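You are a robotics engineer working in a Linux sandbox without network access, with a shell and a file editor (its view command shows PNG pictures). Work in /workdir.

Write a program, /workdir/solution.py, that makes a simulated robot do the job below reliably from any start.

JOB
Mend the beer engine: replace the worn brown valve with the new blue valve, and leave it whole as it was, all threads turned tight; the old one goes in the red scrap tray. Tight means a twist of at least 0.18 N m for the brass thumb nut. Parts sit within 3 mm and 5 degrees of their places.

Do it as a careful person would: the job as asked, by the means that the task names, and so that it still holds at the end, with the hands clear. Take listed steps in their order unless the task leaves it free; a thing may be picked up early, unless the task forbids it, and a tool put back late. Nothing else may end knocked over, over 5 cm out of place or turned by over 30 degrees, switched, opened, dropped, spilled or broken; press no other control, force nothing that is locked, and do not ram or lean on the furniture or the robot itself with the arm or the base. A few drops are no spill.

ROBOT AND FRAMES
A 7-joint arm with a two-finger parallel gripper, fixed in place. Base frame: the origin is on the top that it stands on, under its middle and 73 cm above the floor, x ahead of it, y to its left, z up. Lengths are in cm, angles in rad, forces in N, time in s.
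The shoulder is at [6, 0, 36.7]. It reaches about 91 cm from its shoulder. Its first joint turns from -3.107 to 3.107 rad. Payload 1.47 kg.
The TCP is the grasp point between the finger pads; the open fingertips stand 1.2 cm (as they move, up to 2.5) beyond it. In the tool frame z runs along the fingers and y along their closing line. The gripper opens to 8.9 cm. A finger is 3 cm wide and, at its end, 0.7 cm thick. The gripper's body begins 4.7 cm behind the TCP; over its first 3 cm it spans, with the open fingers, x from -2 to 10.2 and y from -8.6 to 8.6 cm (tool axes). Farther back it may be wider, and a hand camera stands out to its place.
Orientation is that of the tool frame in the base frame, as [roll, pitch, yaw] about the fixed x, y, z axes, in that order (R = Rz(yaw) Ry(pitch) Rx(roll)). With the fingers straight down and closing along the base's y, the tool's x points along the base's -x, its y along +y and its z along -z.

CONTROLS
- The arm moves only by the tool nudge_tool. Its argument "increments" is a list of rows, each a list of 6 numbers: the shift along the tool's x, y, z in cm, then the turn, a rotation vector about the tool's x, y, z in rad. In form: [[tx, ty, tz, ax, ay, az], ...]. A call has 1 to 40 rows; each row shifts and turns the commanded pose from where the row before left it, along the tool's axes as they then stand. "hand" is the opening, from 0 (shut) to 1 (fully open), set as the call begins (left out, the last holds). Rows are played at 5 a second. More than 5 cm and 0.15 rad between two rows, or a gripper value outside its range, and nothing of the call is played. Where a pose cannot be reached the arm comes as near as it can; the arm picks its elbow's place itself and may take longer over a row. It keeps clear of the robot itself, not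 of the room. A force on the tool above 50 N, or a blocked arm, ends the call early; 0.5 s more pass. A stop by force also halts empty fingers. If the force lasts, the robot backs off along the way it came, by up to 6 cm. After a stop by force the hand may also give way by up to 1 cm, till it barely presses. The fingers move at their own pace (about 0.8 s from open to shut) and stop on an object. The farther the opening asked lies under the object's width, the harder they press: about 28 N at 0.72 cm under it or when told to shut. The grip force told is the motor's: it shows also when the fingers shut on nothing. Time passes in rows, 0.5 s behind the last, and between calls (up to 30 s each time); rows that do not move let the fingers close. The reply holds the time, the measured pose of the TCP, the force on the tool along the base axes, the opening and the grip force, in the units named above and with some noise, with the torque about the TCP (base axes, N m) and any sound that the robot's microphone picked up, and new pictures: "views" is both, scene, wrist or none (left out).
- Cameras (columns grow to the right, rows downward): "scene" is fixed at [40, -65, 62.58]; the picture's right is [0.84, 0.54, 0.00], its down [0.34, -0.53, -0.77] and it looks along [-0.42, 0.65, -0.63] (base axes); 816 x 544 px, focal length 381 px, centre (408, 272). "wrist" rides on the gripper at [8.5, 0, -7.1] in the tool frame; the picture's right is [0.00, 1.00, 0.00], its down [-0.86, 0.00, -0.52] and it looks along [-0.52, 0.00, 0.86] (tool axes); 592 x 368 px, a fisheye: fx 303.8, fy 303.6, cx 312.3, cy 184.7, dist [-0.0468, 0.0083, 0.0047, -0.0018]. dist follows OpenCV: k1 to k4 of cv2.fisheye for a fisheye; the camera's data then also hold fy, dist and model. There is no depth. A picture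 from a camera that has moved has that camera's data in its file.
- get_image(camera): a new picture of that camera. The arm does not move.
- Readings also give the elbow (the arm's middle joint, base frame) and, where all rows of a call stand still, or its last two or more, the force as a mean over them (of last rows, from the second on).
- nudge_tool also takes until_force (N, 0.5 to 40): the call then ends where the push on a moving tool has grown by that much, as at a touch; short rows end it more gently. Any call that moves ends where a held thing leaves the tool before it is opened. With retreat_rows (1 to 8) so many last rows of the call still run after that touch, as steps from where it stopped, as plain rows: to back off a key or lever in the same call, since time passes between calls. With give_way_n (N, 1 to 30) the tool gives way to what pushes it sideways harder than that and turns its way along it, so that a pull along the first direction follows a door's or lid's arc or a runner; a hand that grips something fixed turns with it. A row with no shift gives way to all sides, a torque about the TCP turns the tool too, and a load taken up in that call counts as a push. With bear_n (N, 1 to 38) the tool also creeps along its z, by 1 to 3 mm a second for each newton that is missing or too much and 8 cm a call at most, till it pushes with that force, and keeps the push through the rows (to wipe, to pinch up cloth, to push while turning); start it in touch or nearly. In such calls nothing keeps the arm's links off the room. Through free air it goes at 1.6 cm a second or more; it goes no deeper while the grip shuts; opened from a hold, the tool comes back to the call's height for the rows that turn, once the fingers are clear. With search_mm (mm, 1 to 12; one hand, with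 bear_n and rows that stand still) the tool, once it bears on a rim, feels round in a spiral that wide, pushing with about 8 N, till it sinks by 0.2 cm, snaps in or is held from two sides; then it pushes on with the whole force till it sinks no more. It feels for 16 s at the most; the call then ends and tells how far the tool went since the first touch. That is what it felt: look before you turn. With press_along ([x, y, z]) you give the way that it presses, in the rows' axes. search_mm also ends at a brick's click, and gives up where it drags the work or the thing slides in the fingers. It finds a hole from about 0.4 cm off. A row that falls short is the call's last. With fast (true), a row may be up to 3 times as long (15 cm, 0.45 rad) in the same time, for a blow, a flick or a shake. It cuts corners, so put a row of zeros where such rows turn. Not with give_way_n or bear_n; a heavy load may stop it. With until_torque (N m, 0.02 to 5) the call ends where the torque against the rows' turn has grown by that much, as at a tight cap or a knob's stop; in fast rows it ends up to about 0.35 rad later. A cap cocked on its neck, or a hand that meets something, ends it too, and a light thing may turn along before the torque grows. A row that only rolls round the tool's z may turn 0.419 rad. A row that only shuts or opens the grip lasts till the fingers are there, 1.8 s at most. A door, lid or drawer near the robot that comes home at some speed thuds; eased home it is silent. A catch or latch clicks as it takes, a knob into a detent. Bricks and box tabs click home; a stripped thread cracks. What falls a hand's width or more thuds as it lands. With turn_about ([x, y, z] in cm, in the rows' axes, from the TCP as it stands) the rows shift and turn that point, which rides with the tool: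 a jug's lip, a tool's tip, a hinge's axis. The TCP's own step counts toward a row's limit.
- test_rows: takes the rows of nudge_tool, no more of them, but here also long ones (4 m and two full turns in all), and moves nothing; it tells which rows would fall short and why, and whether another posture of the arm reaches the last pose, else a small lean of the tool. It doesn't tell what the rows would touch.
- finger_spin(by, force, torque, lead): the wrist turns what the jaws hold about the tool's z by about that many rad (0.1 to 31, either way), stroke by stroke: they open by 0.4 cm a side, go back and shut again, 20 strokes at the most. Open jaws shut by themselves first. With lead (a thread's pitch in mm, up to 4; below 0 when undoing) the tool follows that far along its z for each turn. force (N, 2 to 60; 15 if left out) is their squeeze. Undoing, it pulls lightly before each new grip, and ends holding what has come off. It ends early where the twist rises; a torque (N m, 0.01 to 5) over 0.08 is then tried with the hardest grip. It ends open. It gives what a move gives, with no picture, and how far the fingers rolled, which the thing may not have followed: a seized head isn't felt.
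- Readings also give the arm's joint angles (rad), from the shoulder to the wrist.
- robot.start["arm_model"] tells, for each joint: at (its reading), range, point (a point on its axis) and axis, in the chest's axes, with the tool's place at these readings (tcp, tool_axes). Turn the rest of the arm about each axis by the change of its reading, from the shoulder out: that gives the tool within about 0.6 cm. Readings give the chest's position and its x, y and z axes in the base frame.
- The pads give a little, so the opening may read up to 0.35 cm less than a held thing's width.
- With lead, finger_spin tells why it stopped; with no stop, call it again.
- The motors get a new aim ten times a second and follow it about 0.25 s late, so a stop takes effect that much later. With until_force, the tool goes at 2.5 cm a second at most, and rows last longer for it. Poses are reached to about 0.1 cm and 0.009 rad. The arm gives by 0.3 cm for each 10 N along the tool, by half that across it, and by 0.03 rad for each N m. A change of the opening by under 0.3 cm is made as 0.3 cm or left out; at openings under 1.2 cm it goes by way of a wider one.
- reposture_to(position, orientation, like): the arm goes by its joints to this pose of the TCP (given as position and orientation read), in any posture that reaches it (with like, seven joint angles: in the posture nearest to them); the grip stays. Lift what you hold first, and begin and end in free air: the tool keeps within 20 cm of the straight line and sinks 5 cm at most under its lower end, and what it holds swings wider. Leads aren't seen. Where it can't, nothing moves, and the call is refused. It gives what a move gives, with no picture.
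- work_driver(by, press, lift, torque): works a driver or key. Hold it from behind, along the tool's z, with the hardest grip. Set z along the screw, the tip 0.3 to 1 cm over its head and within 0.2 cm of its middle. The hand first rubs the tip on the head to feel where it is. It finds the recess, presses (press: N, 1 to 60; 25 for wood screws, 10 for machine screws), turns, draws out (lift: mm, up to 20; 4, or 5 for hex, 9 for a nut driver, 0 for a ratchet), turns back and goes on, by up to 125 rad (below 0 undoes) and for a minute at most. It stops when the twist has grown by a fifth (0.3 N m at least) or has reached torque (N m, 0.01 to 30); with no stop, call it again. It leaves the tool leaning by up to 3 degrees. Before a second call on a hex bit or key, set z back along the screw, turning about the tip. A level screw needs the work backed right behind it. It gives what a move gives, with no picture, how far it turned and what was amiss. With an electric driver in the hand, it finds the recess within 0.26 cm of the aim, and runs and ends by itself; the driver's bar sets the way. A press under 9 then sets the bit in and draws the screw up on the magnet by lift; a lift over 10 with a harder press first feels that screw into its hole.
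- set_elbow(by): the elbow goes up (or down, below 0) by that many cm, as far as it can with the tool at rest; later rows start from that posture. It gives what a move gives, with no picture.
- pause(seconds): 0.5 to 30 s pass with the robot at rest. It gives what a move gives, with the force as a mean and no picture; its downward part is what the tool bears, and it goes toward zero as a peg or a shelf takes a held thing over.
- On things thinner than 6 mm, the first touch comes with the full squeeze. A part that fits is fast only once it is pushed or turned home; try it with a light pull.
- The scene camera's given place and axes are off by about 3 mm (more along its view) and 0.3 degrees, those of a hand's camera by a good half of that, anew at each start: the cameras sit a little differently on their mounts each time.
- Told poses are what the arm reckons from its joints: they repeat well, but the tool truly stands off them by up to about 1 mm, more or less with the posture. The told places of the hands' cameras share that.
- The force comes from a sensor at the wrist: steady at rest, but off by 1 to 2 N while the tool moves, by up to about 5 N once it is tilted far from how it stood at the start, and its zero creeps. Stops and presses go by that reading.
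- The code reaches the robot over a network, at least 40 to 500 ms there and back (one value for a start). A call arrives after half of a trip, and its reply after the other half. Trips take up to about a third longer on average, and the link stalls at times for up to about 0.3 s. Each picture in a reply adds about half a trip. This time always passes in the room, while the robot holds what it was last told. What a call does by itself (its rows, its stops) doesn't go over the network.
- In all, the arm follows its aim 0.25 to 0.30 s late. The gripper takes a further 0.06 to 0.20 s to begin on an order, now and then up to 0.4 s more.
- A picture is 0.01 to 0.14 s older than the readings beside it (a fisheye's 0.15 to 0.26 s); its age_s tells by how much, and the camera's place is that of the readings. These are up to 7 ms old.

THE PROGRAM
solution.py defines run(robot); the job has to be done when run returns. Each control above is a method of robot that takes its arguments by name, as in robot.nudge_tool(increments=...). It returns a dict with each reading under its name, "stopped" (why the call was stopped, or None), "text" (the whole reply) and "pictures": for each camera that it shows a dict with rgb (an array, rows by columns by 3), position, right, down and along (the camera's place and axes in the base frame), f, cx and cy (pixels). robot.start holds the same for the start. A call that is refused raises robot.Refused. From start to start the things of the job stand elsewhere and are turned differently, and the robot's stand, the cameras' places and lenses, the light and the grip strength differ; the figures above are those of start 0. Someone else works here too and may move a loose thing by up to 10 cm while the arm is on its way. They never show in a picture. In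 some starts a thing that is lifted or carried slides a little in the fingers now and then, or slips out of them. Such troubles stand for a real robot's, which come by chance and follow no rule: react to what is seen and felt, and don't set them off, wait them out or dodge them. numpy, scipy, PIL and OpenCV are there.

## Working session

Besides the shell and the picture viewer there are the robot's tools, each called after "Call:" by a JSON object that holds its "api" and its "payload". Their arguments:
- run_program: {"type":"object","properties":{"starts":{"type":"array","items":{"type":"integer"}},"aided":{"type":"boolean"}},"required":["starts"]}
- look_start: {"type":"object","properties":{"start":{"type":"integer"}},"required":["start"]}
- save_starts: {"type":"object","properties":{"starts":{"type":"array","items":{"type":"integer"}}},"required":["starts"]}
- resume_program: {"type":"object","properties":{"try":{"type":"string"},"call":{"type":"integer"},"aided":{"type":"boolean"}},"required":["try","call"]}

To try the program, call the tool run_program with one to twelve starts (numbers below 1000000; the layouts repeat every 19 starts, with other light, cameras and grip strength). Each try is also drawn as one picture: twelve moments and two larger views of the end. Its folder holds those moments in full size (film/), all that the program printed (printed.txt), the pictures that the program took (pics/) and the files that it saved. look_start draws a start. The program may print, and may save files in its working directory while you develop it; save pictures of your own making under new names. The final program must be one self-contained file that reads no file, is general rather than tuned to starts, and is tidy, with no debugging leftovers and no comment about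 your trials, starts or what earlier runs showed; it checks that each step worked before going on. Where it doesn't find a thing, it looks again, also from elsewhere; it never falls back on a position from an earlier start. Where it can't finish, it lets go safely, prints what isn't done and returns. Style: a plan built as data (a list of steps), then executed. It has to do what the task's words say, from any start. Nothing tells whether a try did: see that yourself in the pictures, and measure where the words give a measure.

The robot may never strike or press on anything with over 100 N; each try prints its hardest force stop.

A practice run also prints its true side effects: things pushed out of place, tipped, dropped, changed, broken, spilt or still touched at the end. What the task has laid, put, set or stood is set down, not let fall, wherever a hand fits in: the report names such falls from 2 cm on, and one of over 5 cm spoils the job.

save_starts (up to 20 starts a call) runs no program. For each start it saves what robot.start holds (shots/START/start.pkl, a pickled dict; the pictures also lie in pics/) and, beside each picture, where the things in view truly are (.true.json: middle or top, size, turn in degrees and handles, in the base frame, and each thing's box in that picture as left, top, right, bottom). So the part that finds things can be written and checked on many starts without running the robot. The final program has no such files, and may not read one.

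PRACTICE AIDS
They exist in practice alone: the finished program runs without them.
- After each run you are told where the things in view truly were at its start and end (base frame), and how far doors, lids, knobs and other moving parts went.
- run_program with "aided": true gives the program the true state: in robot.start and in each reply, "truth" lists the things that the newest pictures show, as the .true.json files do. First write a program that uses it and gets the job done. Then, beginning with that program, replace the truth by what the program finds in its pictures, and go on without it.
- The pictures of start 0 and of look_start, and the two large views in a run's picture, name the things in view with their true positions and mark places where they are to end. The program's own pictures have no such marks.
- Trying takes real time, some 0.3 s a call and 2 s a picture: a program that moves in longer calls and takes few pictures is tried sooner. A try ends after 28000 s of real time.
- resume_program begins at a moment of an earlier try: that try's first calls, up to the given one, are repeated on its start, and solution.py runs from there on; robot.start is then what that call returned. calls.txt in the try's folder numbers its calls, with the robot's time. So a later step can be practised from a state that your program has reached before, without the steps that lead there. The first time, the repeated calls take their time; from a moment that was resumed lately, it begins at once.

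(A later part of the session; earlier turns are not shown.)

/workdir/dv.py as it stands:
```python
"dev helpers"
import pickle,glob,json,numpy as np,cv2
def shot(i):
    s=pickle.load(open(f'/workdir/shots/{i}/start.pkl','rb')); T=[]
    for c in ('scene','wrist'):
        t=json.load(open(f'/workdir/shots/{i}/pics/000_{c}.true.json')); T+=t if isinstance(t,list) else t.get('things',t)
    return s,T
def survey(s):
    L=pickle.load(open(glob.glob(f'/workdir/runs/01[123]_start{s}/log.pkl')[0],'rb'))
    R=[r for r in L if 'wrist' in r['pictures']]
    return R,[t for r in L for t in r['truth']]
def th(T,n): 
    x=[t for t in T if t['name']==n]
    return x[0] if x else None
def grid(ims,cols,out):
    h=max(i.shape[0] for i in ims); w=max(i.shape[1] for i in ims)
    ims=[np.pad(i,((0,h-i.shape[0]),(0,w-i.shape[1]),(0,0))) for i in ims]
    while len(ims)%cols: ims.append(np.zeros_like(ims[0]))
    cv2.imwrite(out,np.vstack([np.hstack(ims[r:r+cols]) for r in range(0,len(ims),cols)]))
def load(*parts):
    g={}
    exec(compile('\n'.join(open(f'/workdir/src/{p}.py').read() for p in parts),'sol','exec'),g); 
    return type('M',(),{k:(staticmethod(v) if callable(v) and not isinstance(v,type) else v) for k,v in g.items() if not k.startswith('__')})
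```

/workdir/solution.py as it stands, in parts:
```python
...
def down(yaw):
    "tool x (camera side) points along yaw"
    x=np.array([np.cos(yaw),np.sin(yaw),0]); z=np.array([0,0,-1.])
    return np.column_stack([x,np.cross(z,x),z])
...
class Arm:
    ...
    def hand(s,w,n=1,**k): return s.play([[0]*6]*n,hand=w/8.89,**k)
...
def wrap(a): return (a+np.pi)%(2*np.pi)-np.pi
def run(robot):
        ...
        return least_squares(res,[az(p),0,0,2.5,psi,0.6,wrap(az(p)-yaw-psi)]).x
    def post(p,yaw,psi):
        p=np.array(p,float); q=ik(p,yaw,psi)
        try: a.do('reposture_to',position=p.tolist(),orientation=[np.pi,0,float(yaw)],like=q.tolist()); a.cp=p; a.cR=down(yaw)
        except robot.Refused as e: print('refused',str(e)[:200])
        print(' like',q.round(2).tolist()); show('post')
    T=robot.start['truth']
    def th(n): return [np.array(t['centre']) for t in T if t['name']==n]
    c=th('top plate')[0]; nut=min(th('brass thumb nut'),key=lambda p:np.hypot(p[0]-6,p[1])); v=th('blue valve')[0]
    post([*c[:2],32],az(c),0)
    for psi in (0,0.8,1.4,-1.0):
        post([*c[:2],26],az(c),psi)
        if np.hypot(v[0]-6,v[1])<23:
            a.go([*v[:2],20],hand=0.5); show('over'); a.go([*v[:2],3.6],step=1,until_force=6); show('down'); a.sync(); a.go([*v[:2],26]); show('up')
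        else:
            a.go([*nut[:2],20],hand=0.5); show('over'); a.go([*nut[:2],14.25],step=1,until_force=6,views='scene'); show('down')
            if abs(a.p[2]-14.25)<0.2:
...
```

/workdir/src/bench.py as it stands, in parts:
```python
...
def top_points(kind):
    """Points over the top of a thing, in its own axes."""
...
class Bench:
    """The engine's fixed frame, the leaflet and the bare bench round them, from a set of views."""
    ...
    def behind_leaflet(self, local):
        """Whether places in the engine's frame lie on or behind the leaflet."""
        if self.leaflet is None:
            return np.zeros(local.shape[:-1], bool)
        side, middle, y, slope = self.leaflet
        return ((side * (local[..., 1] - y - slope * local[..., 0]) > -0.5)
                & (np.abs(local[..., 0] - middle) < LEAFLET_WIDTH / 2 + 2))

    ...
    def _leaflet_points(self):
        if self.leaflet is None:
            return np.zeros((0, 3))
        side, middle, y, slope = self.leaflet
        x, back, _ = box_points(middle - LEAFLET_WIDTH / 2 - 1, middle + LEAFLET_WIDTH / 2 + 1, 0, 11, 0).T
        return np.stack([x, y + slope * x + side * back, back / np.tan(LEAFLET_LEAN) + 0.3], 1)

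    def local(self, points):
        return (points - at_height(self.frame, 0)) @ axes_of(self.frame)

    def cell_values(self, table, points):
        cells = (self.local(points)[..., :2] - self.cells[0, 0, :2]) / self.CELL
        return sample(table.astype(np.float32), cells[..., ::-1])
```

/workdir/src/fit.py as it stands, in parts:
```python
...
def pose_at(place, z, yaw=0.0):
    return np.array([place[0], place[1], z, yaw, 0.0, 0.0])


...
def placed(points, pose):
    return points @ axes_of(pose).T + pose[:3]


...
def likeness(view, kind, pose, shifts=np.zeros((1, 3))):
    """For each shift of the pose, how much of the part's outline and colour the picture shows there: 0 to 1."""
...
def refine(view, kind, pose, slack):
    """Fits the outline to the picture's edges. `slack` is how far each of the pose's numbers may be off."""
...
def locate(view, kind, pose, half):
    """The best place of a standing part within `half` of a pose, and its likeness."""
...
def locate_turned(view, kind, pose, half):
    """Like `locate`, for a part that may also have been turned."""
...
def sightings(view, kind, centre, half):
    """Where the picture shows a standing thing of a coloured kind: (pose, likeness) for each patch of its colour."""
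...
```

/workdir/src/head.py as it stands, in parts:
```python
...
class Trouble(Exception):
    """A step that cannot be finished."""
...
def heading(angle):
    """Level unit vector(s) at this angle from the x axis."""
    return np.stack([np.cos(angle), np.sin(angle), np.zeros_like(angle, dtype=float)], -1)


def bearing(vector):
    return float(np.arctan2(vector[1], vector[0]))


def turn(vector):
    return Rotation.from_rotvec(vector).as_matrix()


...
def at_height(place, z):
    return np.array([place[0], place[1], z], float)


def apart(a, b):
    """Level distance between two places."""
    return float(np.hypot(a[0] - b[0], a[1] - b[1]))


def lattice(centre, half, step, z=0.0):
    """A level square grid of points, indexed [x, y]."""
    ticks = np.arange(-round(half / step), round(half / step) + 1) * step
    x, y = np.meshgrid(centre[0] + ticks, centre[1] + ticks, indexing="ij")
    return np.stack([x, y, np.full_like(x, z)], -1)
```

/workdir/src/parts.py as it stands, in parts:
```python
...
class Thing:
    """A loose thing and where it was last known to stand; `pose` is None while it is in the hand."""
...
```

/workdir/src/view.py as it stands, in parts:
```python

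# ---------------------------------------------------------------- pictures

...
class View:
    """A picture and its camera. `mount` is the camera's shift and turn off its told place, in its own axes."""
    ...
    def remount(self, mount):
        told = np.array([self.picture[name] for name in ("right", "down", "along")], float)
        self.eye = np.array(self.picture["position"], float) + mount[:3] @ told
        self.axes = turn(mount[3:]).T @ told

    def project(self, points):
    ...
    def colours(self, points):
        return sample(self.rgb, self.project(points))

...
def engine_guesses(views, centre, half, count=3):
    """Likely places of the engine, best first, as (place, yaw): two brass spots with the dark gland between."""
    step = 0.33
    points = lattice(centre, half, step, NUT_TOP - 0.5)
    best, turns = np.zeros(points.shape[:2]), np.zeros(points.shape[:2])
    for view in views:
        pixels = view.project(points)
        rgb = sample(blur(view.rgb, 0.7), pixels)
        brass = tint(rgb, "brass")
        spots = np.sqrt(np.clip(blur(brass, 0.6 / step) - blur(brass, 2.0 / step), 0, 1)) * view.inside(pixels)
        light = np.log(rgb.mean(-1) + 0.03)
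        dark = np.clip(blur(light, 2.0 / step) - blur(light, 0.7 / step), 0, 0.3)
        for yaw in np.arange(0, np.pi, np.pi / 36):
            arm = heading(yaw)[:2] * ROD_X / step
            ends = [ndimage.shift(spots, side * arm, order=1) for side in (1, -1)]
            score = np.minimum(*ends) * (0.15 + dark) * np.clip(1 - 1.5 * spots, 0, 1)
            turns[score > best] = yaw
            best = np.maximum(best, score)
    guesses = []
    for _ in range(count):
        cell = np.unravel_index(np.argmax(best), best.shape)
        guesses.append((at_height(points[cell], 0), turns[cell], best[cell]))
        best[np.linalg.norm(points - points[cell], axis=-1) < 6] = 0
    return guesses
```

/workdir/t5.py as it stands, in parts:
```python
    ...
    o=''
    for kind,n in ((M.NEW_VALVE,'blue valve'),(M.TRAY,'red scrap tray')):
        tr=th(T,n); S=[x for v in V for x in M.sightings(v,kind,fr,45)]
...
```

View /workdir/tmp/a.png

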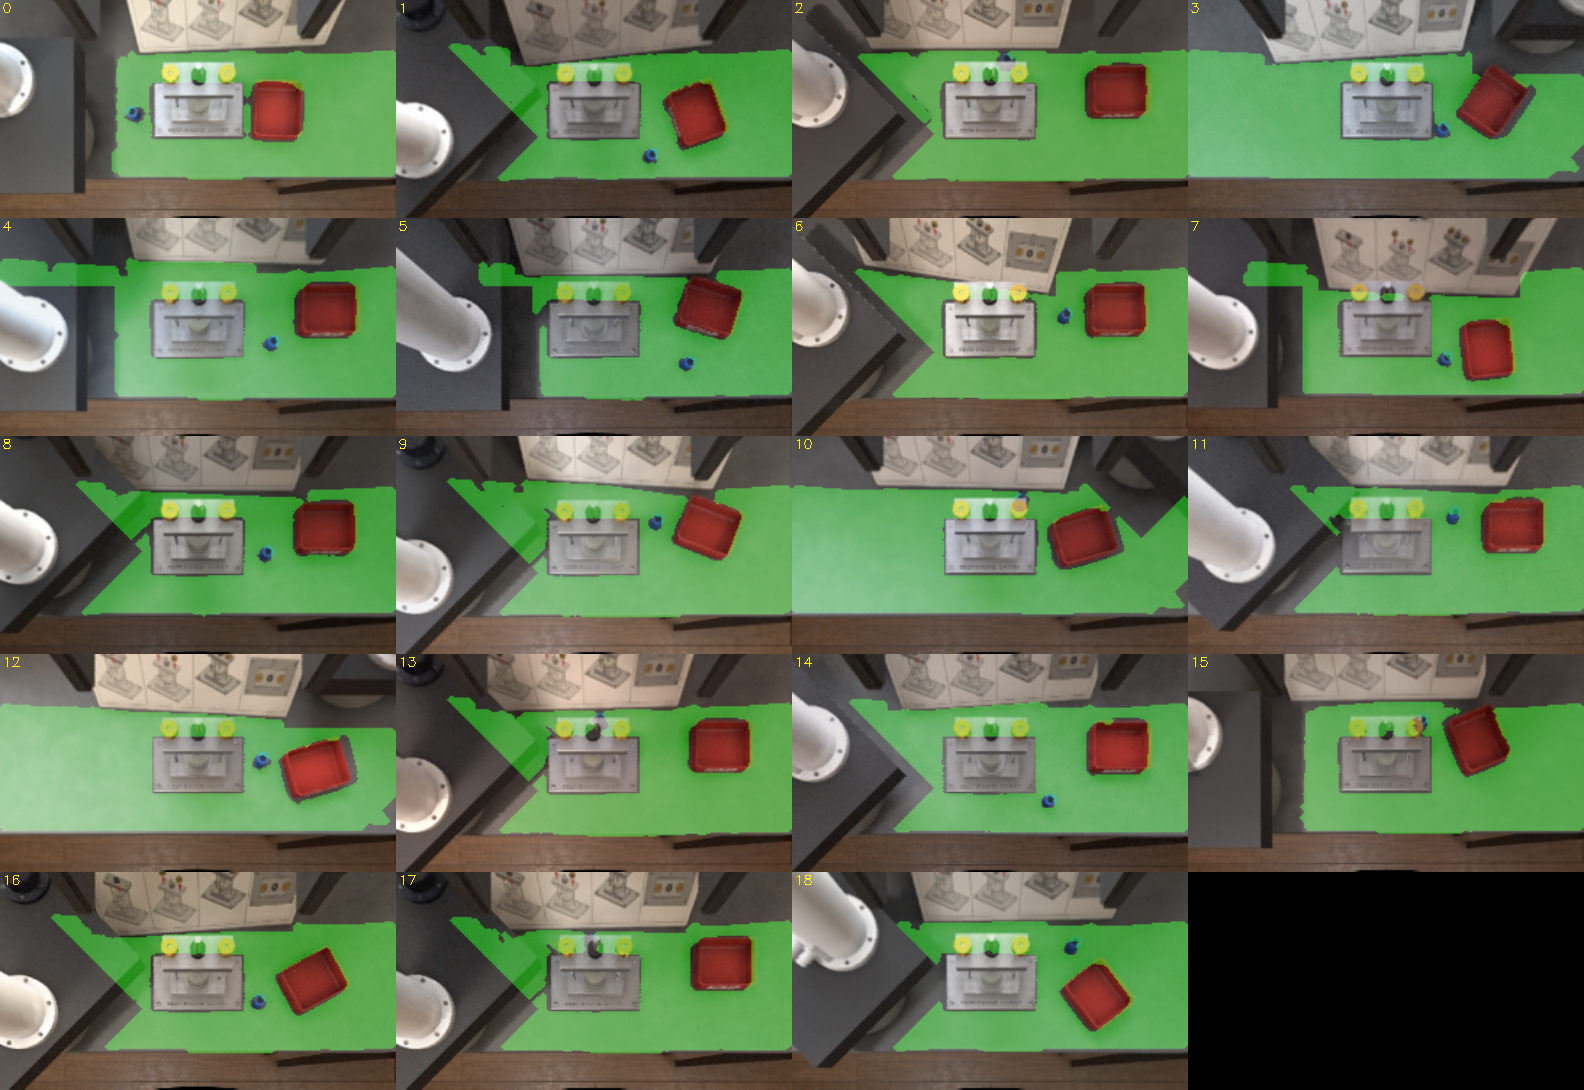

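```bash
cd /workdir && cat > src/arm.py <<'E'

# ---------------------------------------------------------------- the arm

FULL_OPENING = 8.89
PAD_MIDDLE = 1.5                # the pads bear this far beyond the TCP
WRIST_SWING = 2.6               # the camera's side may point this far off straight outward


def tool_axes(yaw, lean=0.0):
    """Fingers down with the camera's side toward `yaw`; a lean tips the wrist toward that side."""
    x, z = np.cos(lean) * heading(yaw) - np.sin(lean) * UP, -np.sin(lean) * heading(yaw) - np.cos(lean) * UP
    return np.column_stack([x, np.cross(z, x), z])


def outward(place):
    return bearing(place - SHOULDER)


def within_reach(place, yaw, lean):
    """Whether the wrist stays clear of the arm's own shoulder and of the end of its roll."""
    wrist = place - 24.7 * tool_axes(yaw, lean)[:, 2]
    return 23.0 < apart(wrist, SHOULDER) < 66.0 and abs(wrap(yaw - outward(wrist))) < WRIST_SWING


def hand_blocks(opening):
    """The hand as blocks that reach back along the tool: (least x, greatest x, half width, foremost z)."""
    tip, jaw = np.interp(opening, [2.8, 5.6, 8.9], [2.53, 2.2, 1.2]), opening / 2
    return [(-1.5, 1.5, jaw + 1.2, tip), (-1.7, 1.7, jaw + 2.9, tip - 2.6), (-2.0, 2.0, 6.0 + 0.3 * opening, -2.3),
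            (-2.0, 3.8, 5.3, -4.3), (-5.6, 0.0, 1.9, -8.0), (3.7, 8.5, 1.5, -8.8), (7.0, 10.9, 1.5, -6.4),
            (-5.0, 5.0, 5.0, -12.0)]


def clearance(points, place, axes, blocks):
    """The least gap between blocks that ride with the tool and the points of things round it."""
    points = points[np.abs(points[:, :2] - place[:2]).max(1) < 17]
    if not len(points):
        return 5.0
    x, y, z = ((points - place) @ axes).T[..., None]
    x0, x1, width, front = np.array(blocks).T
    return float(np.maximum(np.maximum(x0 - x, x - x1), np.maximum(np.abs(y) - width, z - front)).min())


class Arm:
    """Moves the tool between poses. Rows carry on from the commanded pose, so that is kept as the aim."""

    def __init__(self, robot):
        self.robot, self.reading = robot, robot.start
        self.opening = self.width
        self.mount = np.zeros(6)
        self.aim, self.aim_axes = self.place, self.axes

    place = property(lambda self: np.array(self.reading["position"], float))
    axes = property(lambda self: Rotation.from_euler("xyz", self.reading["orientation"]).as_matrix())
    yaw = property(lambda self: bearing(self.aim_axes[:, 0]))
    lean = property(lambda self: float(np.arcsin(-self.aim_axes[2, 0])))
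    width = property(lambda self: self.reading["width"])
    force = property(lambda self: np.array(self.reading.get("mean force", self.reading["wrist_force"]), float))
    twist = property(lambda self: self.reading["ft_torque"][2])

    def follow(self, path, rest=0, **options):
        """Plays a path of (place, axes). False if a force, a twist or the arm's reach cut it short."""
        path = path + [path[-1] if path else (self.aim, self.aim_axes)] * rest
        while path:
            rows, place, axes = [], self.aim, self.aim_axes
            for next_place, next_axes in path[:40]:
                rows.append([*(axes.T @ (next_place - place)), *Rotation.from_matrix(axes.T @ next_axes).as_rotvec()])
                place, axes = next_place, next_axes
            self.reading = self.robot.nudge_tool(increments=np.array(rows).tolist(), **options)
            if self.reading["stopped"] or "out of reach" in self.reading["text"]:
                self.aim, self.aim_axes = self.place, self.axes
                return False
            self.aim, self.aim_axes, path = place, axes, path[40:]
        return True

    def line(self, place, axes=None, step=3.0, rest=0, **options):
        spin = Rotation.from_matrix(self.aim_axes.T @ (self.aim_axes if axes is None else axes)).as_rotvec()
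        count = int(max(np.linalg.norm(place - self.aim) / step, np.linalg.norm(spin) / 0.14)) + 1
        return self.follow([(self.aim + (place - self.aim) * s, self.aim_axes @ turn(spin * s))
                            for s in np.arange(1, count + 1) / count], rest, **options)

    def to_height(self, z, step=3.0, **options):
        """Straight up or down. False if it was stopped on the way."""
        aim, axes = self.aim, self.aim_axes
        arrived = self.line(at_height(aim, z), step=step, **options)
        if not arrived and self.reading["stopped"]:
            self.aim, self.aim_axes = at_height(aim, self.place[2]), axes
        return arrived

    def swing(self, yaw, place):
        """How far the tool turns to come to a yaw at a place without passing the end of the wrist's roll."""
        roll = self.reading["joint angles"][6]
        now = wrap(self.yaw - outward(self.aim) + roll) - roll
        return wrap(yaw - outward(place)) - now + wrap(outward(place) - outward(self.aim))

    def arc(self, place, yaw, lean):
        """The path round the arm's base from the aim to a pose."""
        start = np.array([apart(self.aim, SHOULDER), outward(self.aim), self.aim[2], self.yaw, self.lean])
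        change = np.array([apart(place, SHOULDER) - start[0], wrap(outward(place) - start[1]), place[2] - start[2],
                           self.swing(yaw, place), lean - start[4]])
        length = np.linalg.norm([change[0], change[1] * max(start[0], start[0] + change[0]), change[2]])
        count = int(max(length / 3.0, np.hypot(*change[3:]) / 0.13)) + 1
        steps = start + change * np.arange(1, count + 1)[:, None] / count
        return [(SHOULDER + r * heading(azimuth) + z * UP, tool_axes(spin, tip)) for r, azimuth, z, spin, tip in steps]

    def roll(self, angle, rise=0.0, step=0.41, **options):
        """Turns the upright tool about its own axis, anticlockwise from above."""
        aim, yaw, count = self.aim, self.yaw, int(abs(angle) / step) + 1
        arrived = self.follow([(aim + rise * s * UP, tool_axes(yaw + angle * s))
                               for s in np.arange(1, count + 1) / count], **options)
        if not arrived:
            self.aim, self.aim_axes = at_height(aim, self.place[2]), tool_axes(self.yaw)
        return arrived

    def settle(self, place, axes=None, within=0.025):
        """Goes to a pose and works off what the joints' friction leaves over."""
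        axes = self.aim_axes if axes is None else axes
        if not self.line(place, axes, rest=1):
            return False
        for _ in range(4):
            miss, tilt = place - self.place, Rotation.from_matrix(axes @ self.axes.T)
            if np.linalg.norm(miss) < within and tilt.magnitude() < within / 8:
                break
            if not self.line(self.aim + miss, tilt.as_matrix() @ self.aim_axes, rest=1):
                return False
        self.aim, self.aim_axes = place, axes
        return True

    def jaws(self, opening):
        """Opens or shuts the fingers and waits until they stand."""
        self.opening = opening
        self.follow([], 1, hand=min(opening / FULL_OPENING, 1.0))
        for _ in range(4):
            before = self.width
            if abs(before - opening) < 0.2 or self.reading["grasp_force"] > 10:
                break
            self.follow([], 1)
            if abs(self.width - before) < 0.05:
                break

    def straighten_elbow(self):
        """Brings an elbow that has wandered sideways back over the line from shoulder to tool."""
        joints = self.reading["joint angles"]
        if abs(joints[2]) > 0.25 and apart(self.aim, SHOULDER) > 24:
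            azimuth = outward(self.aim)
            like = [azimuth, joints[1], 0.0, joints[3], 0.0, joints[5], float(wrap(azimuth - self.yaw))]
            orientation = Rotation.from_matrix(self.aim_axes).as_euler("xyz").tolist()
            try:
                self.reading = self.robot.reposture_to(position=self.aim.tolist(), orientation=orientation, like=like)
            except self.robot.Refused:
                pass

    def look(self):
        return View(self.robot.get_image(camera="wrist")["pictures"]["wrist"], self.mount)

E
cat > src/job.py <<'E'

# ---------------------------------------------------------------- the job

SEEN = 0.42                     # a likeness above this counts as the thing
TIGHT = 0.28                    # N m to which the nuts are done up
STROKE = 2.3                    # a nut is turned from this far on one side of outward to as far on the other
PROBES = [np.zeros(3)] + [radius * heading(2 * np.pi * k / count)
                          for radius, count in ((0.08, 6), (0.16, 12), (0.25, 16)) for k in range(count)]


class Dropped(Trouble):
    """The part has left the fingers."""


@dataclass
class Hold:
    """A thing in the hand: where its foot is and how it lies, in the tool's axes."""
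    thing: Thing
    foot: np.ndarray
    axes: np.ndarray
    seen: np.ndarray = None     # where the picture put the foot when the fingers had just shut


class Job:
    def __init__(self, robot):
        self.robot, self.arm = robot, Arm(robot)
        self.frame = self.bench = self.hold = None
        self.things = {}
        self.homes = {}

    # ---- getting about

    def obstacles(self, *but):
        standing = [placed(top_points(thing.kind), thing.pose) for thing in self.things.values()
                    if thing.pose is not None and not any(thing is other for other in but)]
        return np.concatenate([self.bench.fixtures] + standing)

    def travel(self, place, yaw, lean=0.0, opening=None):
        """Up, across and over a place, as low as is clear for the hand and what it holds; never below the place."""
        arm = self.arm
        blocks = hand_blocks(max(arm.width, opening or 0))
        if self.hold:
            kind = self.hold.thing.kind
            length = kind.slab[0] if kind.slab else kind.radius
            blocks.append((-length, length, kind.radius, self.hold.foot[2] + 0.5))
        points, path = self.obstacles(), [(arm.aim, arm.aim_axes)] + arm.arc(place, yaw, lean)
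        least = max(place[2], blocks[-1][3] + 1.5 if self.hold else 5.0)
        z = next((z for z in np.arange(least, 36, 1.0)
                  if all(clearance(points, at_height(p, z), axes, blocks) > 1.4 for p, axes in path)), 36.0)
        if min(apart(p, SHOULDER) for p, _ in path) < 25:
            z = max(z, 19.0)
        if arm.aim[2] < z - 0.1:
            self.rise(z)
        if not self.hold:
            arm.straighten_elbow()
        options = {} if opening is None else {"hand": opening / FULL_OPENING}
        if not arm.follow(arm.arc(at_height(place, z), yaw, lean), **options):
            raise Trouble("the arm cannot get across")
        self.check_hold()

    def rise(self, z):
        if not self.arm.to_height(z, 1.5 if self.hold else 3.0):
            raise Trouble("the arm cannot rise")
        self.check_hold()

    def sink(self, z):
        """Down through what should be free air; False if something is in the way."""
        return self.arm.to_height(z, 1.0, until_force=4)

    def view_from(self, place, yaw):
        if self.bench:
            self.travel(place, yaw)
        if not self.arm.follow(self.arm.arc(place, yaw, 0.0), 2):
            raise Trouble("the arm cannot get to a viewpoint")
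        return self.arm.look()

    # ---- finding the engine and its surroundings

    def find_engine(self):
        arm = self.arm
        height = max(arm.aim[2], 34.0)
        self.rise(height)
        start, views = arm.aim, [View(picture) for picture in self.robot.start["pictures"].values()]
        for swing in (None, -2.4, -1.2, 0.0, 1.2, 2.4):
            if swing is not None:
                views.append(self.view_from(start, outward(start) + swing))
            for place, yaw in engine_guesses(views, SHOULDER, 62):
                facing = np.clip(wrap(bearing(start - place) - outward(start)), -WRIST_SWING, WRIST_SWING)
                views.append(self.view_from(start, outward(start) + facing))
                if self.sight_nuts(views[-1], place, 0.3):
                    return
        raise Trouble("the engine is not to be seen")

    def sight_nuts(self, view, near, least):
        """Sets the engine's frame from a view if that shows two nuts the right way apart near a place."""
        place, yaw = engine_guesses([view], near, 12, 1)[0]
        nuts = [locate(view, NUT, pose_at(place + side * ROD_X * heading(yaw), NUT.home), 1.0) for side in (-1, 1)]
        note('sight', place, yaw, [(n[0][:2], n[1]) for n in nuts])  #D
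        if min(score for _, score in nuts) < least or abs(apart(nuts[0][0], nuts[1][0]) - 2 * ROD_X) > 0.5:
            return False
        self.set_frame(nuts[0][0], nuts[1][0])
        return True

    def set_frame(self, one, other):
        near, far = sorted((one[:2], other[:2]), key=lambda place: apart(place, SHOULDER))
        self.frame = pose_at((near + far) / 2, 0, bearing(far - near))
        self.homes = {"near nut": near, "far nut": far}

    def measure_engine(self):
        """Looks at the nuts from all round, which tells both where they are and how the camera sits."""
        arm = self.arm
        self.view_from(at_height(self.frame, arm.aim[2]), self.frame[3])
        arm.straighten_elbow()
        if not self.sight_nuts(self.view_from(at_height(self.frame, 27), self.frame[3]), self.frame, SEEN):
            raise Trouble("the engine is not where it was seen")
        centre, straight = at_height(self.frame, 0), outward(self.frame)
        close = [self.view_from(centre + 18.5 * UP, straight + swing) for swing in (2.2, 1.1, 0.0, -1.1, -2.2)]
        self.rise(32.0)
        self.views = [self.view_from(centre + 32 * UP, self.frame[3] + swing) for swing in (-np.pi / 2, np.pi / 2, 0.0)]
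        for _ in range(2):
            arm.mount, nuts = calibrate(close, self.views, list(self.homes.values()))
            self.set_frame(*nuts)
        self.views += close
        note('mount', arm.mount, 'frame', self.frame)  #D

    def survey_bench(self):
        self.things = {name: Thing(name, kind, pose_at(self.homes.get(name, self.frame), kind.home, self.frame[3]))
                       for name, kind in (("near nut", NUT), ("far nut", NUT), ("top plate", PLATE), ("piston", PISTON),
                                          ("barrel", BARREL), ("old valve", OLD_VALVE))}
        along = heading(self.frame[3])
        beyond = min(26.0, 62 - apart(self.frame, SHOULDER))
        self.views.append(self.view_from(at_height(self.frame, 32) + beyond * along, self.frame[3]))
        self.bench = Bench(self.frame, self.views)
        for name, kind in (("new valve", NEW_VALVE), ("tray", TRAY)):
            self.things[name] = Thing(name, kind)
            self.seek(self.things[name], self.frame, 45, self.views)
        note('leaflet', self.bench.leaflet, [(t.name, t.pose) for t in self.things.values()][-2:])  #D

    def seek(self, thing, near, half, views=()):
        """Finds a thing that stands on the bench: in the views at hand, else in new ones from all round."""
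        def best_of(some):
            found = [sighting for view in some for sighting in
                     (sightings(view, thing.kind, near, half) if thing.kind.paint
                      else [locate_turned(view, thing.kind, pose_at(near, 0), half)])]
            others = [other.pose for other in self.things.values()
                      if other is not thing and other.kind is thing.kind and other.pose is not None]
            return max(((pose, score) for pose, score in found
                        if not self.bench.behind_leaflet(self.bench.local(pose[:3]))
                        and all(apart(pose, other) > 2 for other in others)),
                       key=lambda sighting: sighting[1], default=(None, 0.0))

        thing.pose, (pose, score) = None, best_of(views)
        x, y, _ = self.bench.local(at_height(near, 0))
        for ahead, swing in ((4, 0.0), (0, 1.5), (0, -1.5), (14, 0.0), (-8, 0.0), (14, 1.5), (-8, -1.5)):
            if score > 0.62:
                break
            place = placed(np.array([x + ahead, np.clip(y, -6, 6), 27.0]), self.frame)
            place += heading(outward(place)) * max(25 - apart(place, SHOULDER), 0)
            pose, score = max((pose, score), best_of([self.view_from(place, outward(place) + swing)]),
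                              key=lambda sighting: sighting[1])
        note('seek', thing.name, pose, score)  #D
        if score < 0.52:
            raise Trouble(f"the {thing.name} is not to be seen standing on the bench")
        thing.pose = pose

    # ---- choosing grips and places

    def in_engine(self, thing):
        return thing.pose[2] > 1.0

    def engine_yaw(self, kind):
        """Along the tie rods; for a valve a little off, so that the camera sees past the rod."""
        return self.frame[3] + (0.24 if kind in (OLD_VALVE, NEW_VALVE) else 0.0)

    @staticmethod
    def grip_place(kind, pose, yaw, lean):
        pads = pose[:3] + (kind.grip - PAD_MIDDLE + 1.5 * np.sin(lean)) * UP
        return pads - PAD_MIDDLE * tool_axes(yaw, lean)[:, 2]

    def best_grip(self, kind, pose, points, yaws, leans=(0.0,)):
        """(cost, yaw, lean) of the grip with most room and least turn and lean; the cost is endless if there is none."""
        best = (np.inf, 0.0, 0.0)
        for lean in leans:
            for yaw in yaws:
                place = self.grip_place(kind, pose, yaw, lean)
                if within_reach(place, yaw, lean):
                    gap = clearance(points, place, tool_axes(yaw, lean), hand_blocks(kind.opening)) - 2 * lean
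                    if gap > 0.4:
                        cost = 4 * max(2.0 - gap, 0) ** 2 + 2 * abs(wrap(yaw - self.frame[3])) + 100 * lean
                        best = min(best, (cost, yaw, lean))
        return best

    def choose_grip(self, thing):
        kind = thing.kind
        if self.in_engine(thing):
            return self.engine_yaw(kind), 0.0
        yaws = thing.pose[3] + np.array([0, np.pi]) if kind.slab else self.frame[3] + np.arange(-18, 18) * np.pi / 18
        cost, yaw, lean = self.best_grip(kind, thing.pose, self.obstacles(thing), yaws, (0.0, 0.12, 0.2, 0.3))
        if cost == np.inf:
            raise Trouble(f"there is no room to grip the {thing.name}")
        return yaw, lean

    def choose_parking(self, thing, lean=0.0):
        """A pose on the bare bench with room for the hand, out of the way of the work that is still to come."""
        kind, bench, points = thing.kind, self.bench, self.obstacles(thing)
        room = ndimage.distance_transform_edt(bench.bare) * bench.CELL
        ahead = [(self.grip_place(BARREL, pose_at(self.frame, BARREL.home), self.frame[3], 0), self.frame[3], 0.0, BARREL),
                 (self.grip_place(OLD_VALVE, pose_at(self.frame, OLD_VALVE.home), self.frame[3], 0),
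                  self.engine_yaw(OLD_VALVE), 0.0, OLD_VALVE)]
        valve, tray = self.things["new valve"], self.things["tray"]
        fixed = np.concatenate([bench.fixtures, placed(top_points(TRAY), tray.pose)])
        if valve.pose is not None and not self.in_engine(valve):
            yaws = self.frame[3] + np.arange(-18, 18) * np.pi / 18
            for small, pose in ((NEW_VALVE, valve.pose), (OLD_VALVE, tray.pose + [0, 0, TRAY_FLOOR, 0, 0, 0])):
                _, yaw, tip = self.best_grip(small, pose, fixed, yaws, (0.0, 0.12, 0.2, 0.3))
                ahead.append((self.grip_place(small, pose, yaw, tip), yaw, tip, small))
        places = placed(lattice([0, 0], 40, 1.0).reshape(-1, 3), self.frame)
        reach = np.linalg.norm(places - SHOULDER, axis=1)
        costs = (0.25 * np.linalg.norm(places - self.frame[:3], axis=1) + np.maximum(30 - reach, 0)
                 + 3 * np.maximum(kind.radius + 2.0 - bench.cell_values(room, places), 0))
        costs[(bench.cell_values(room, places) < kind.radius + 0.9) | (reach < 25) | (reach > 62)] = np.inf
        best, tops = (np.inf, None), top_points(kind)
        for k in np.argsort(costs):
            if costs[k] >= best[0]:
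                break
            for yaw in self.frame[3] + np.arange(-4, 5) * np.pi / 6:
                pose = pose_at(places[k], 0, yaw)
                own = placed(tops, pose)
                if bench.cell_values(room, own).min() < 0.9:
                    continue
                cost = costs[k] + self.best_grip(kind, pose, points, [yaw], {0.0, lean})[0]
                if cost >= best[0] or self.best_grip(kind, pose, points, [yaw], [lean])[0] == np.inf:
                    continue
                length = kind.slab[0] if kind.slab else kind.radius
                gaps = [clearance(points, places[k], tool_axes(yaw), [(-length, length, kind.radius, 9.0)])]
                gaps += [clearance(own, place, tool_axes(spin, tip), hand_blocks(other.opening))
                         for place, spin, tip, other in ahead]
                if min(gaps) > 1.2:
                    best = min(best, (cost + 2 * max(2.5 - min(gaps), 0), pose), key=lambda each: each[0])
        if best[1] is None:
            raise Trouble(f"there is no room on the bench for the {thing.name}")
        note('park', thing.name, bench.local(best[1][:3]), wrap(best[1][3] - self.frame[3]), best[0])  #D
        return best[1]

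    # ---- taking hold and letting go

    def close_in(self, thing, yaw, lean):
        """Brings the open fingers round a thing. False if it is not there any more."""
        arm, kind = self.arm, thing.kind
        axes = tool_axes(yaw, lean)
        top = thing.pose[2] + kind.height
        if self.in_engine(thing) and kind in (PLATE, NUT):
            top = max(top, PISTON.home + PISTON.height - 1.0)
        self.travel(at_height(self.grip_place(kind, thing.pose, yaw, lean), top + 4.0), yaw, lean, kind.opening)
        for z, half in ((top + 4.0, 1.5), (None, 0.5)):
            place = self.grip_place(kind, thing.pose, yaw, lean)
            place = place if z is None else at_height(place, z)
            if not (arm.line(at_height(place, arm.aim[2]), axes) and self.sink(place[2]) and arm.settle(place, axes, 0.05)):
                return False
            pose, score = locate(arm.look(), kind, thing.pose, half)
            note('see', thing.name, pose, score, 'moved', (pose - thing.pose)[:2], truth(thing.name, pose))  #D
            if score < (SEEN if z else 0.25):
                return False
            if z or apart(pose, thing.pose) > 0.25:
                thing.pose = pose
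                if kind.slab:
                    yaw = pose[3] + np.pi * round((yaw - pose[3]) / np.pi)
                    axes = tool_axes(yaw, lean)
        return arm.settle(self.grip_place(kind, thing.pose, yaw, lean), axes)

    def reach_for(self, thing):
        for _ in range(5):
            if self.close_in(thing, *self.choose_grip(thing)):
                return
            self.rise(max(self.arm.aim[2], 19.0))
            if not self.in_engine(thing):
                self.seek(thing, thing.pose, 13)
        raise Trouble(f"the fingers cannot get round the {thing.name}")

    def grip(self, thing):
        """Shuts the fingers on a thing that stands between them."""
        arm, kind = self.arm, thing.kind
        arm.jaws(kind.squeeze)
        return abs(arm.width - kind.width) < 0.3 and arm.reading["grasp_force"] > 5

    def register(self, thing):
        """Notes how a thing that has just been gripped lies in the hand."""
        arm = self.arm
        foot = (thing.pose[:3] - arm.place) @ arm.axes
        foot[1] = 0.0
        yaw = bearing(arm.axes[:, 0])
        self.hold = Hold(thing, foot, arm.axes.T @ turn([0, 0, yaw]))
        thing.pose = None
        self.hold.seen = self.foot_seen(0.3)[0]
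        note('hold', thing.name, foot, 'seen', self.hold.seen, 'w', arm.width, truth_in_hand(thing.name))  #D

    def take(self, thing):
        for _ in range(3):
            self.reach_for(thing)
            if self.grip(thing):
                return self.register(thing)
            self.arm.jaws(thing.kind.opening)
        raise Trouble(f"the {thing.name} cannot be gripped")

    def held_pose(self):
        arm, hold = self.arm, self.hold
        axes = arm.axes @ hold.axes
        return np.array([*(arm.place + arm.axes @ hold.foot), bearing(axes[:, 0]), -axes[1, 2], axes[0, 2]])

    def foot_seen(self, play):
        """Where the picture shows the held thing's foot, in the tool's axes, and its likeness."""
        arm, kind = self.arm, self.hold.thing.kind
        view, pose = arm.look(), self.held_pose()
        shifts = np.arange(-play, 0.3, 0.04)[:, None] * UP
        pose[:3] += shifts[likeness(view, kind, pose, shifts).argmax()]
        pose = refine(view, kind, pose, [0.1, 0.1, 0.2, 0, 0, 0])
        return (pose[:3] - arm.place) @ arm.axes, float(likeness(view, kind, pose)[0])

    def check_hold(self):
        if self.hold and self.arm.width < self.hold.thing.kind.width - 0.35:
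            thing, self.hold = self.hold.thing, None
            raise Dropped(f"the {thing.name} slipped out of the fingers")

    def track_hold(self):
        """Looks whether the held thing has slid in the fingers, and allows for it."""
        self.check_hold()
        hold = self.hold
        seen, score = self.foot_seen(3.0)
        slid = seen - hold.seen
        note('track', hold.thing.name, 'slid', slid, score, truth_in_hand(hold.thing.name))  #D
        if score > 0.25 and np.linalg.norm(slid) > 0.1:
            hold.foot, hold.seen = hold.foot + slid * [abs(slid[0]) > 0.08, 0, 1], seen

    def tool_for(self, place, z, axes):
        """Where the TCP is when the held thing's foot is at a place and height."""
        return at_height(place, z) - axes @ self.hold.foot

    def let_go(self, pose):
        thing = self.hold.thing
        self.arm.jaws(thing.kind.opening)
        self.hold, thing.pose = None, pose
        self.rise(max(pose[2] + thing.kind.height + 4.0, self.arm.aim[2] + 1.0))

    def set_down(self, pose, lean=0.0):
        """Stands the held thing on the level surface at a pose."""
        arm, thing, axes = self.arm, self.hold.thing, tool_axes(pose[3], lean)
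        self.travel(self.tool_for(pose, pose[2] + 2.5, axes), pose[3], lean)
        free = self.sink(self.tool_for(pose, pose[2] + 2.5, axes)[2])
        arm.follow([], 1)
        self.track_hold()
        level = self.tool_for(pose, pose[2], axes)[2]
        if free:
            free = self.sink(level + 0.5)
        if free:
            free = arm.to_height(level - 1.2, 0.12, until_force=2.5)
        stands = self.held_pose()
        note('down', thing.name, stands, free, arm.force, truth(thing.name, stands))  #D
        self.check_hold()
        if stands[2] > pose[2] + 0.6:
            self.track_hold()
            stands = self.held_pose()
        if free or stands[2] > pose[2] + 0.6:
            raise Trouble(f"the {thing.name} does not come to stand where it should")
        self.let_go(pose_at(stands, pose[2], stands[3]))

    def park(self, lean=0.0):
        self.set_down(self.choose_parking(self.hold.thing, lean), lean)

    # ---- taking apart

    def unscrew(self, name):
        arm, nut = self.arm, self.things[name]
        self.reach_for(nut)
        self.homes[name] = nut.pose[:2].copy()
        for stroke in range(16):
            arm.roll(arm.swing(outward(arm.aim) - STROKE, arm.aim), rest=2)
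            slack = arm.force
            if not self.grip(nut):
                raise Trouble(f"the {name} cannot be gripped")
            gripped = arm.force - slack  #D
            lift = PITCH * STROKE / np.pi
            if stroke == 0:
                arm.roll(0.6, step=0.1)
                note('break', arm.twist)  #D
            arm.roll(arm.swing(outward(arm.aim) + STROKE, arm.aim), lift)
            nut.pose[2] += lift
            note('stroke', stroke, gripped, arm.force - slack, arm.twist, arm.place, arm.width, truth(name, nut.pose))  #D
            if stroke >= 5 and not self.tug(slack):
                self.register(nut)
                self.draw_out(ROD_TOP + 0.5)
                return self.park()
            arm.jaws(NUT.opening)
        raise Trouble(f"the {name} does not come off")

    def tug(self, slack):
        """Pulls lightly at the gripped nut; True if the thread holds it."""
        arm, z = self.arm, self.arm.aim[2]
        arm.to_height(z + 0.2, rest=3)
        pull = slack[2] - arm.force[2]
        arm.to_height(z)
        note('tug', pull)  #D
        return pull > 2.8

    def draw_out(self, z, force=10):
        """Lifts the held part until its foot is at a height, stopping if it catches."""
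        if not self.arm.to_height(z + self.hold.foot[2], 0.5, until_force=force):
            raise Trouble(f"the {self.hold.thing.name} is caught")
        self.check_hold()

    def remove(self, name):
        thing = self.things[name]
        self.take(thing)
        self.draw_out({PLATE: PISTON.home + PISTON.height, PISTON: PLATE.home, BARREL: 3.0}[thing.kind] + 0.7)
        self.park()

    def scrap(self, name):
        valve, tray = self.things[name], self.things["tray"]
        self.take(valve)
        self.draw_out(3.6, 38)
        self.rise(ROD_TOP + 5.5)
        self.seek(tray, tray.pose, 14)
        points, best = self.obstacles(), (np.inf,)
        yaws = tray.pose[3] + np.arange(8) * np.pi / 4
        for offset in lattice([0, 0], 3, 1.0, TRAY_FLOOR).reshape(-1, 3):
            pose = pose_at(placed(offset, tray.pose), TRAY_FLOOR)
            cost, yaw, lean = self.best_grip(OLD_VALVE, pose, points, yaws, (0.0, 0.12, 0.2, 0.3))
            best = min(best, (cost + np.hypot(*offset[:2]), *pose[:2], yaw, lean))
        if best[0] == np.inf:
            raise Trouble("the hand cannot get into the tray")
        self.set_down(pose_at(best[1:3], TRAY_FLOOR, best[3]), best[4])

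    # ---- putting together

    def fetch(self, thing):
        """Takes a part from the bench with the tool upright, moving it to where that can be done first."""
        for _ in range(3):
            self.take(thing)
            if abs(self.arm.lean) < 0.05:
                return
            self.park(self.arm.lean)
        raise Trouble(f"the {thing.name} cannot be taken upright")

    def bring_over(self, place, z, yaw):
        axes = tool_axes(yaw)
        self.travel(self.tool_for(place, z + 1.5, axes), yaw)
        self.arm.settle(self.arm.aim, axes, 0.06)
        self.track_hold()

    def enter(self, place, rim, through, yaw, force=5):
        """Lowers the held part from over `rim` until its foot is under `through`, trying all round if it stands on the rim."""
        arm, axes = self.arm, tool_axes(yaw)
        for probe in PROBES:
            above = self.tool_for(at_height(place, 0) + probe, rim + 0.25, axes)
            if arm.aim[2] > above[2] + 0.5:
                arm.line(at_height(above, arm.aim[2]))
                self.sink(above[2])
            arm.to_height(above[2])
            arm.settle(above, axes)
            miss = self.held_pose()[:2] - place[:2]  #D
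            arm.to_height(self.tool_for(place, through - 0.25, axes)[2], 0.1, until_force=force)
            self.check_hold()
            note('enter', self.hold.thing.name, probe[:2], miss, self.held_pose(), arm.force, arm.reading['stopped'] is not None, truth(self.hold.thing.name, self.held_pose()))  #D
            if self.held_pose()[2] < through:
                return
            self.track_hold()
            if self.held_pose()[2] < through:
                return
        raise Trouble(f"the {self.hold.thing.name} does not go in")

    def seat(self, force):
        """Lowers the entered part until it stands, and checks that it is home."""
        arm, kind = self.arm, self.hold.thing.kind
        for _ in range(3):
            home = arm.place[2] - self.held_pose()[2] + kind.home
            if arm.aim[2] < home + 0.5 or arm.to_height(home + 0.4, 0.5, until_force=force):
                arm.to_height(home - 0.1 - 0.04 * force, 0.1, until_force=force)
            note('seat', self.held_pose(), arm.force, truth(self.hold.thing.name, self.held_pose()))  #D
            if abs(self.held_pose()[2] - kind.home) > 0.15:
                self.track_hold()
            if self.held_pose()[2] < kind.home + 0.2:
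                return
            force = min(2 * force, 35)
        raise Trouble(f"the {self.hold.thing.name} does not go home")

    def release_seated(self):
        thing = self.hold.thing
        self.arm.to_height(self.arm.place[2] + 0.02)
        self.let_go(pose_at(self.held_pose(), thing.kind.home, self.frame[3]))
        self.arm.follow([], 2)
        pose, score = locate(self.arm.look(), thing.kind, thing.pose, 0.6)
        note('seated', thing.name, pose - self.frame, score, truth(thing.name, pose))  #D
        if score > SEEN and apart(pose, self.frame) > 0.3:
            raise Trouble(f"the {thing.name} does not sit right")
        if score > SEEN:
            thing.pose = pose

    def fit_valve(self, name):
        self.fetch(self.things[name])
        yaw = self.engine_yaw(NEW_VALVE)
        self.bring_over(self.frame, 2.9, yaw)
        self.enter(self.frame, 2.9, 2.7, yaw, 6)
        self.seat(18)
        self.release_seated()

    def fit_barrel(self, name):
        self.fetch(self.things[name])
        self.bring_over(self.frame, 4.4, self.frame[3])
        self.enter(self.frame, 2.9, 2.42, self.frame[3], 6)
        self.seat(4)
        self.release_seated()

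    def fit_piston(self, name):
        barrel = self.things["barrel"].pose
        self.fetch(self.things[name])
        self.bring_over(barrel, PLATE.home, self.frame[3])
        self.enter(barrel, PLATE.home, PLATE.home - 0.8, self.frame[3], 3)
        self.seat(5)
        self.release_seated()

    def fit_plate(self, name):
        piston, top = self.things["piston"].pose, PISTON.home + PISTON.height
        self.fetch(self.things[name])
        self.bring_over(piston, top, self.frame[3])
        self.enter(piston, top, top - 0.8, self.frame[3], 4)
        self.enter(self.frame, ROD_TOP, ROD_TOP - 0.7, self.frame[3], 5)
        self.seat(6)
        self.release_seated()

    def run_on(self, name):
        """Sets a nut on its rod and turns it down until it meets the plate."""
        arm, nut, rod = self.arm, self.things[name], self.homes[name]
        self.fetch(nut)
        yaw = outward(at_height(rod, 0)) + STROKE
        self.bring_over(rod, ROD_TOP, yaw)
        self.enter(rod, ROD_TOP, 12.4, yaw, 4)
        arm.to_height(self.tool_for(rod, 11.6, arm.aim_axes)[2], 0.06, until_force=3)
        nut.pose, self.hold = pose_at(rod, self.held_pose()[2]), None
        note('rests', nut.pose, arm.force, truth(name, nut.pose))  #D
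        drop = PITCH * STROKE / np.pi
        for stroke in range(16):
            turned = arm.roll(arm.swing(outward(arm.aim) - STROKE, arm.aim), -drop, 0.3, until_torque=0.1)
            note('on', stroke, turned, arm.force, arm.twist, arm.place, wrap(arm.yaw - outward(arm.aim)), truth(name, nut.pose), arm.reading['stopped'])  #D
            arm.jaws(NUT.opening)
            if not turned:
                break
            nut.pose[2] = max(nut.pose[2] - drop, NUT.home)
            arm.roll(arm.swing(outward(arm.aim) + STROKE, arm.aim))
            arm.settle(self.grip_place(NUT, nut.pose, 0, 0), within=0.04)
            self.grip(nut)
        nut.pose[2] = NUT.home
        self.rise(NUT_TOP + 4.5)

    def tighten(self, name):
        arm, nut = self.arm, self.things[name]
        self.reach_for(nut)
        arm.follow([], 2)
        slack = arm.twist
        self.grip(nut)
        note('tight0', slack, arm.twist, arm.yaw)  #D
        for k in range(25):
            arm.roll(-0.04, rest=1)
            note('tight', k, arm.twist - slack, bearing(arm.axes[:, 0]), arm.width, truth(name, nut.pose))  #D
            if arm.twist - slack > TIGHT:
                break
        arm.jaws(NUT.opening)
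        self.rise(NUT_TOP + 4.5)

    def withdraw(self):
        self.rise(max(self.arm.aim[2], 28.0))


PLAN = [
    ("find_engine",),
    ("measure_engine",),
    ("survey_bench",),
    ("unscrew", "near nut"),
    ("unscrew", "far nut"),
    ("remove", "top plate"),
    ("remove", "piston"),
    ("remove", "barrel"),
    ("scrap", "old valve"),
    ("fit_valve", "new valve"),
    ("fit_barrel", "barrel"),
    ("fit_piston", "piston"),
    ("fit_plate", "top plate"),
    ("run_on", "far nut"),
    ("run_on", "near nut"),
    ("tighten", "near nut"),
    ("tighten", "far nut"),
    ("withdraw",),
]


def run(robot):
    robot = Logged(robot)  #D
    job = Job(robot)
    for index, (action, *names) in enumerate(PLAN):
        try:
            note('==', action, *names)  #D
            getattr(job, action)(*names)
        except Trouble as trouble:
            note('TROUBLE', trouble); robot.get_image(camera='wrist'); robot.get_image(camera='scene')  #D
            print(f"Stopped: {trouble}. Not done:", "; ".join(" ".join(step) for step in PLAN[index:]))
            return
    print("The beer engine is mended.")
E
cat >> src/fit.py <<'E'

def calibrate(close, far, nuts):
    """From views of the two nuts on the engine: the camera's mount and the nuts' places."""
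    marks = []
    for view, noise in [(view, 0.3) for view in close] + [(view, 0.8) for view in far]:
        for which, nut in enumerate(nuts):
            pose, score = locate(view, NUT, pose_at(nut, NUT.home), 0.9)
            if score > 0.35:
                marks.append((view, noise, which, view.project(at_height(pose, NUT_TOP))))
    if len(marks) < 8:
        raise Trouble("the nuts cannot be made out from enough sides")

    def misses(x):
        for view in close + far:
            view.remount(x[:6])
        pixels = [(view.project(at_height(x[6 + 2 * which:], x[10])) - pixel) / noise for view, noise, which, pixel in marks]
        return np.r_[np.ravel(pixels), x[:3] / 0.3, x[3:6] / 0.005, (x[10] - NUT_TOP) / 0.03,
                     (apart(x[6:8], x[8:10]) - 2 * ROD_X) / 0.01]

    guess = np.r_[np.zeros(6), nuts[0][:2], nuts[1][:2], NUT_TOP]
    fit = least_squares(misses, guess, x_scale=[1, 1, 1, 0.02, 0.02, 0.02, 1, 1, 1, 1, 1], loss="soft_l1").x
    note('calib', len(marks), np.sqrt(np.mean(misses(fit) ** 2)), fit[10])  #D
    misses(fit)
    return fit[:6], (fit[6:8], fit[8:10])

E
sed -i 's/guesses.append((at_height(points\[cell\], 0), turns\[cell\], best\[cell\]))/guesses.append((at_height(points[cell], 0), turns[cell]))/' src/view.py
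cat > src/dev.py <<'E'

import pickle, time
STATE = {'n': 0, 'clock': 0, 'truth': [], 'last': None}
def fmt(a):
    if isinstance(a, (list, tuple)): return '(' + ' '.join(fmt(x) for x in a) + ')'
    if isinstance(a, np.ndarray): return '[' + ' '.join('%.2f' % x if abs(x) > 0.02 or x == 0 else '%.3f' % x for x in a.ravel()) + ']'
    if isinstance(a, float): return '%.2f' % a
    return str(a)
def note(*a):
    with open('log.txt', 'a') as f: f.write('%d %.0fs ' % (STATE['n'], STATE['clock']) + ' '.join(fmt(x) for x in a) + '\n')
NAMES = {'near nut': 'brass thumb nut', 'far nut': 'brass thumb nut', 'barrel': 'clear barrel', 'old valve': 'worn brown valve', 'new valve': 'blue valve', 'tray': 'red scrap tray'}
def true_thing(name, near):
    ts = [t for t in STATE['truth'] if t['name'] == NAMES.get(name, name)]
    return min(ts, key=lambda t: np.linalg.norm(np.array(t['centre']) - near[:3])) if ts else None
def truth(name, pose):
    t = true_thing(name, pose)
    return 'T(%.2f %.2f z%.1f t%s y%s)' % (t['centre'][0] - pose[0], t['centre'][1] - pose[1], t['foot_top_z'][0], t.get('tilt'), t['yaw']) if t else ''
def truth_in_hand(name):
    r = STATE['last']; p = np.array(r['position']); t = true_thing(name, p)
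    if not t: return ''
    R = Rotation.from_euler('xyz', r['orientation']).as_matrix()
    return 'H' + fmt((np.array([*t['centre'][:2], t['foot_top_z'][0]]) - p) @ R) + 't%s' % t.get('tilt')
class Logged:
    def __init__(s, robot):
        s.r = robot; s.start = robot.start; s.Refused = robot.Refused; STATE['truth'] = robot.start.get('truth', []); STATE['last'] = robot.start; s.prev = {}
    def __getattr__(s, name):
        def call(**k):
            r = getattr(s.r, name)(**k); STATE['n'] += 1
            if 'position' in r: STATE['last'] = r; STATE['clock'] = r['clock']
            if r.get('truth'):
                STATE['truth'] = r['truth']
            d = {x: y for x, y in r.items() if x != 'pictures'}; d['call'] = (name, k); d['n'] = STATE['n']
            with open('log.pkl', 'ab') as f: pickle.dump(d, f)
            for l in r['text'].split('\n'):
                if 'heard' in l or 'reach' in l or (r.get('stopped') and l.startswith('stopped') and not any(u in k for u in ('until_force', 'until_torque'))): note('!!', l[:150])
            return r
        return call

E
cat > build.py <<'E'
import sys,re
dev='final' not in sys.argv
parts=['head']+(['dev'] if dev else [])+['parts','view','fit','bench','arm','job']
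s=''.join(open(f'/workdir/src/{p}.py').read() for p in parts)
if not dev: s=''.join(l for l in s.splitlines(True) if not l.rstrip().endswith('#D'))
s=re.sub(r'\n{4,}','\n\n\n',s)
compile(s,'s','exec'); open('/workdir/solution.py','w').write(s); print(len(s.splitlines()),'lines')
E
python3 build.py && cat > t6.py <<'E'
from dv import *
import time,os
os.chdir('/workdir/tmp')
M=load('head','dev','parts','view','fit','bench','arm','job')
np.set_printoptions(precision=2,suppress=True,linewidth=200)
ims=[]
class R0: start=shot(0)[0]
for s in range(19):
    R,T=survey(s); t=th(T,'top plate'); e=M.heading(np.radians(t['yaw']))*4.6; c=np.array(t['centre'])
    J=M.Job(R0); J.set_frame(c+e,c-e); fr=J.frame
    V=[M.View(r['pictures']['wrist']) for r in R[0:6]]
    J.bench=B=M.Bench(fr,V)
    J.things={name: M.Thing(name, kind, M.pose_at(J.homes.get(name, fr), kind.home, fr[3])) for name, kind in (("near nut", M.NUT), ("far nut", M.NUT), ("top plate", M.PLATE), ("piston", M.PISTON),("barrel", M.BARREL), ("old valve", M.OLD_VALVE))}
    for n,k,tn in (('new valve',M.NEW_VALVE,'blue valve'),('tray',M.TRAY,'red scrap tray')):
        x=th(T,tn); J.things[n]=M.Thing(n,k,M.pose_at(x['centre'],0,np.radians(x['yaw'])))
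    t0=time.time(); grips=[]
    for n in ("near nut","far nut","top plate","piston","barrel"):
        x=J.things[n]; x.pose=None; x.pose=J.choose_parking(x); grips.append((x,x.pose[3],0))
    J.things['old valve'].pose=None
    v=J.things['new valve']; y,l=J.choose_grip(v); grips.append((v,y,l)); o=''
    if l: 
        p0=v.pose; v.pose=None; o=B.local(J.choose_parking(v,l)[:3]); v.pose=p0
    print(s,'%.1fs'%(time.time()-t0),'valve yaw %.2f lean %.2f'%(M.wrap(y-fr[3]),l),'gap %.1f'%M.clearance(J.obstacles(v),J.grip_place(v.kind,v.pose,y,l),M.tool_axes(y,l),M.hand_blocks(3.6)),o,end=' | ')
    im=(V[0].colours(M.placed(B.cells,fr))[...,::-1]**0.8*255).astype(np.uint8)
    im=cv2.resize(np.ascontiguousarray(np.rot90(im)),None,fx=1.9,fy=1.9)
    def px(p): q=B.local(p); return (int((q[0]+45)/.33*1.9),int((45-q[1])/.33*1.9))
    for p in B._leaflet_points()[::3]: cv2.circle(im,px(M.placed(p,fr)),0,(255,0,0),-1)
    for x,y,l in grips:
        for p in M.placed(M.top_points(x.kind),x.pose): cv2.circle(im,px(p),1,(0,255,0),-1)
        cv2.line(im,px(x.pose[:3]),px(x.pose[:3]+6*M.heading(y)),(255,0,255))
    im=im[130:390,110:510].copy(); cv2.putText(im,str(s),(2,12),0,0.45,(0,255,255)); ims.append(im)
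grid(ims,4,'/workdir/tmp/a.png')
E
python3 t6.py
```

```text
1287 lines
0 2.7s valve yaw -0.35 lean 0.12 gap 1.9 [ 9. 10.  0.] | Traceback (most recent call last):
  File "/workdir/t6.py", line 18, in <module>
    x=J.things[n]; x.pose=None; x.pose=J.choose_parking(x); grips.append((x,x.pose[3],0))
                                       ~~~~~~~~~~~~~~~~^^^
  File "sol", line 930, in choose_parking
Trouble: there is no room on the bench for the top plate
```

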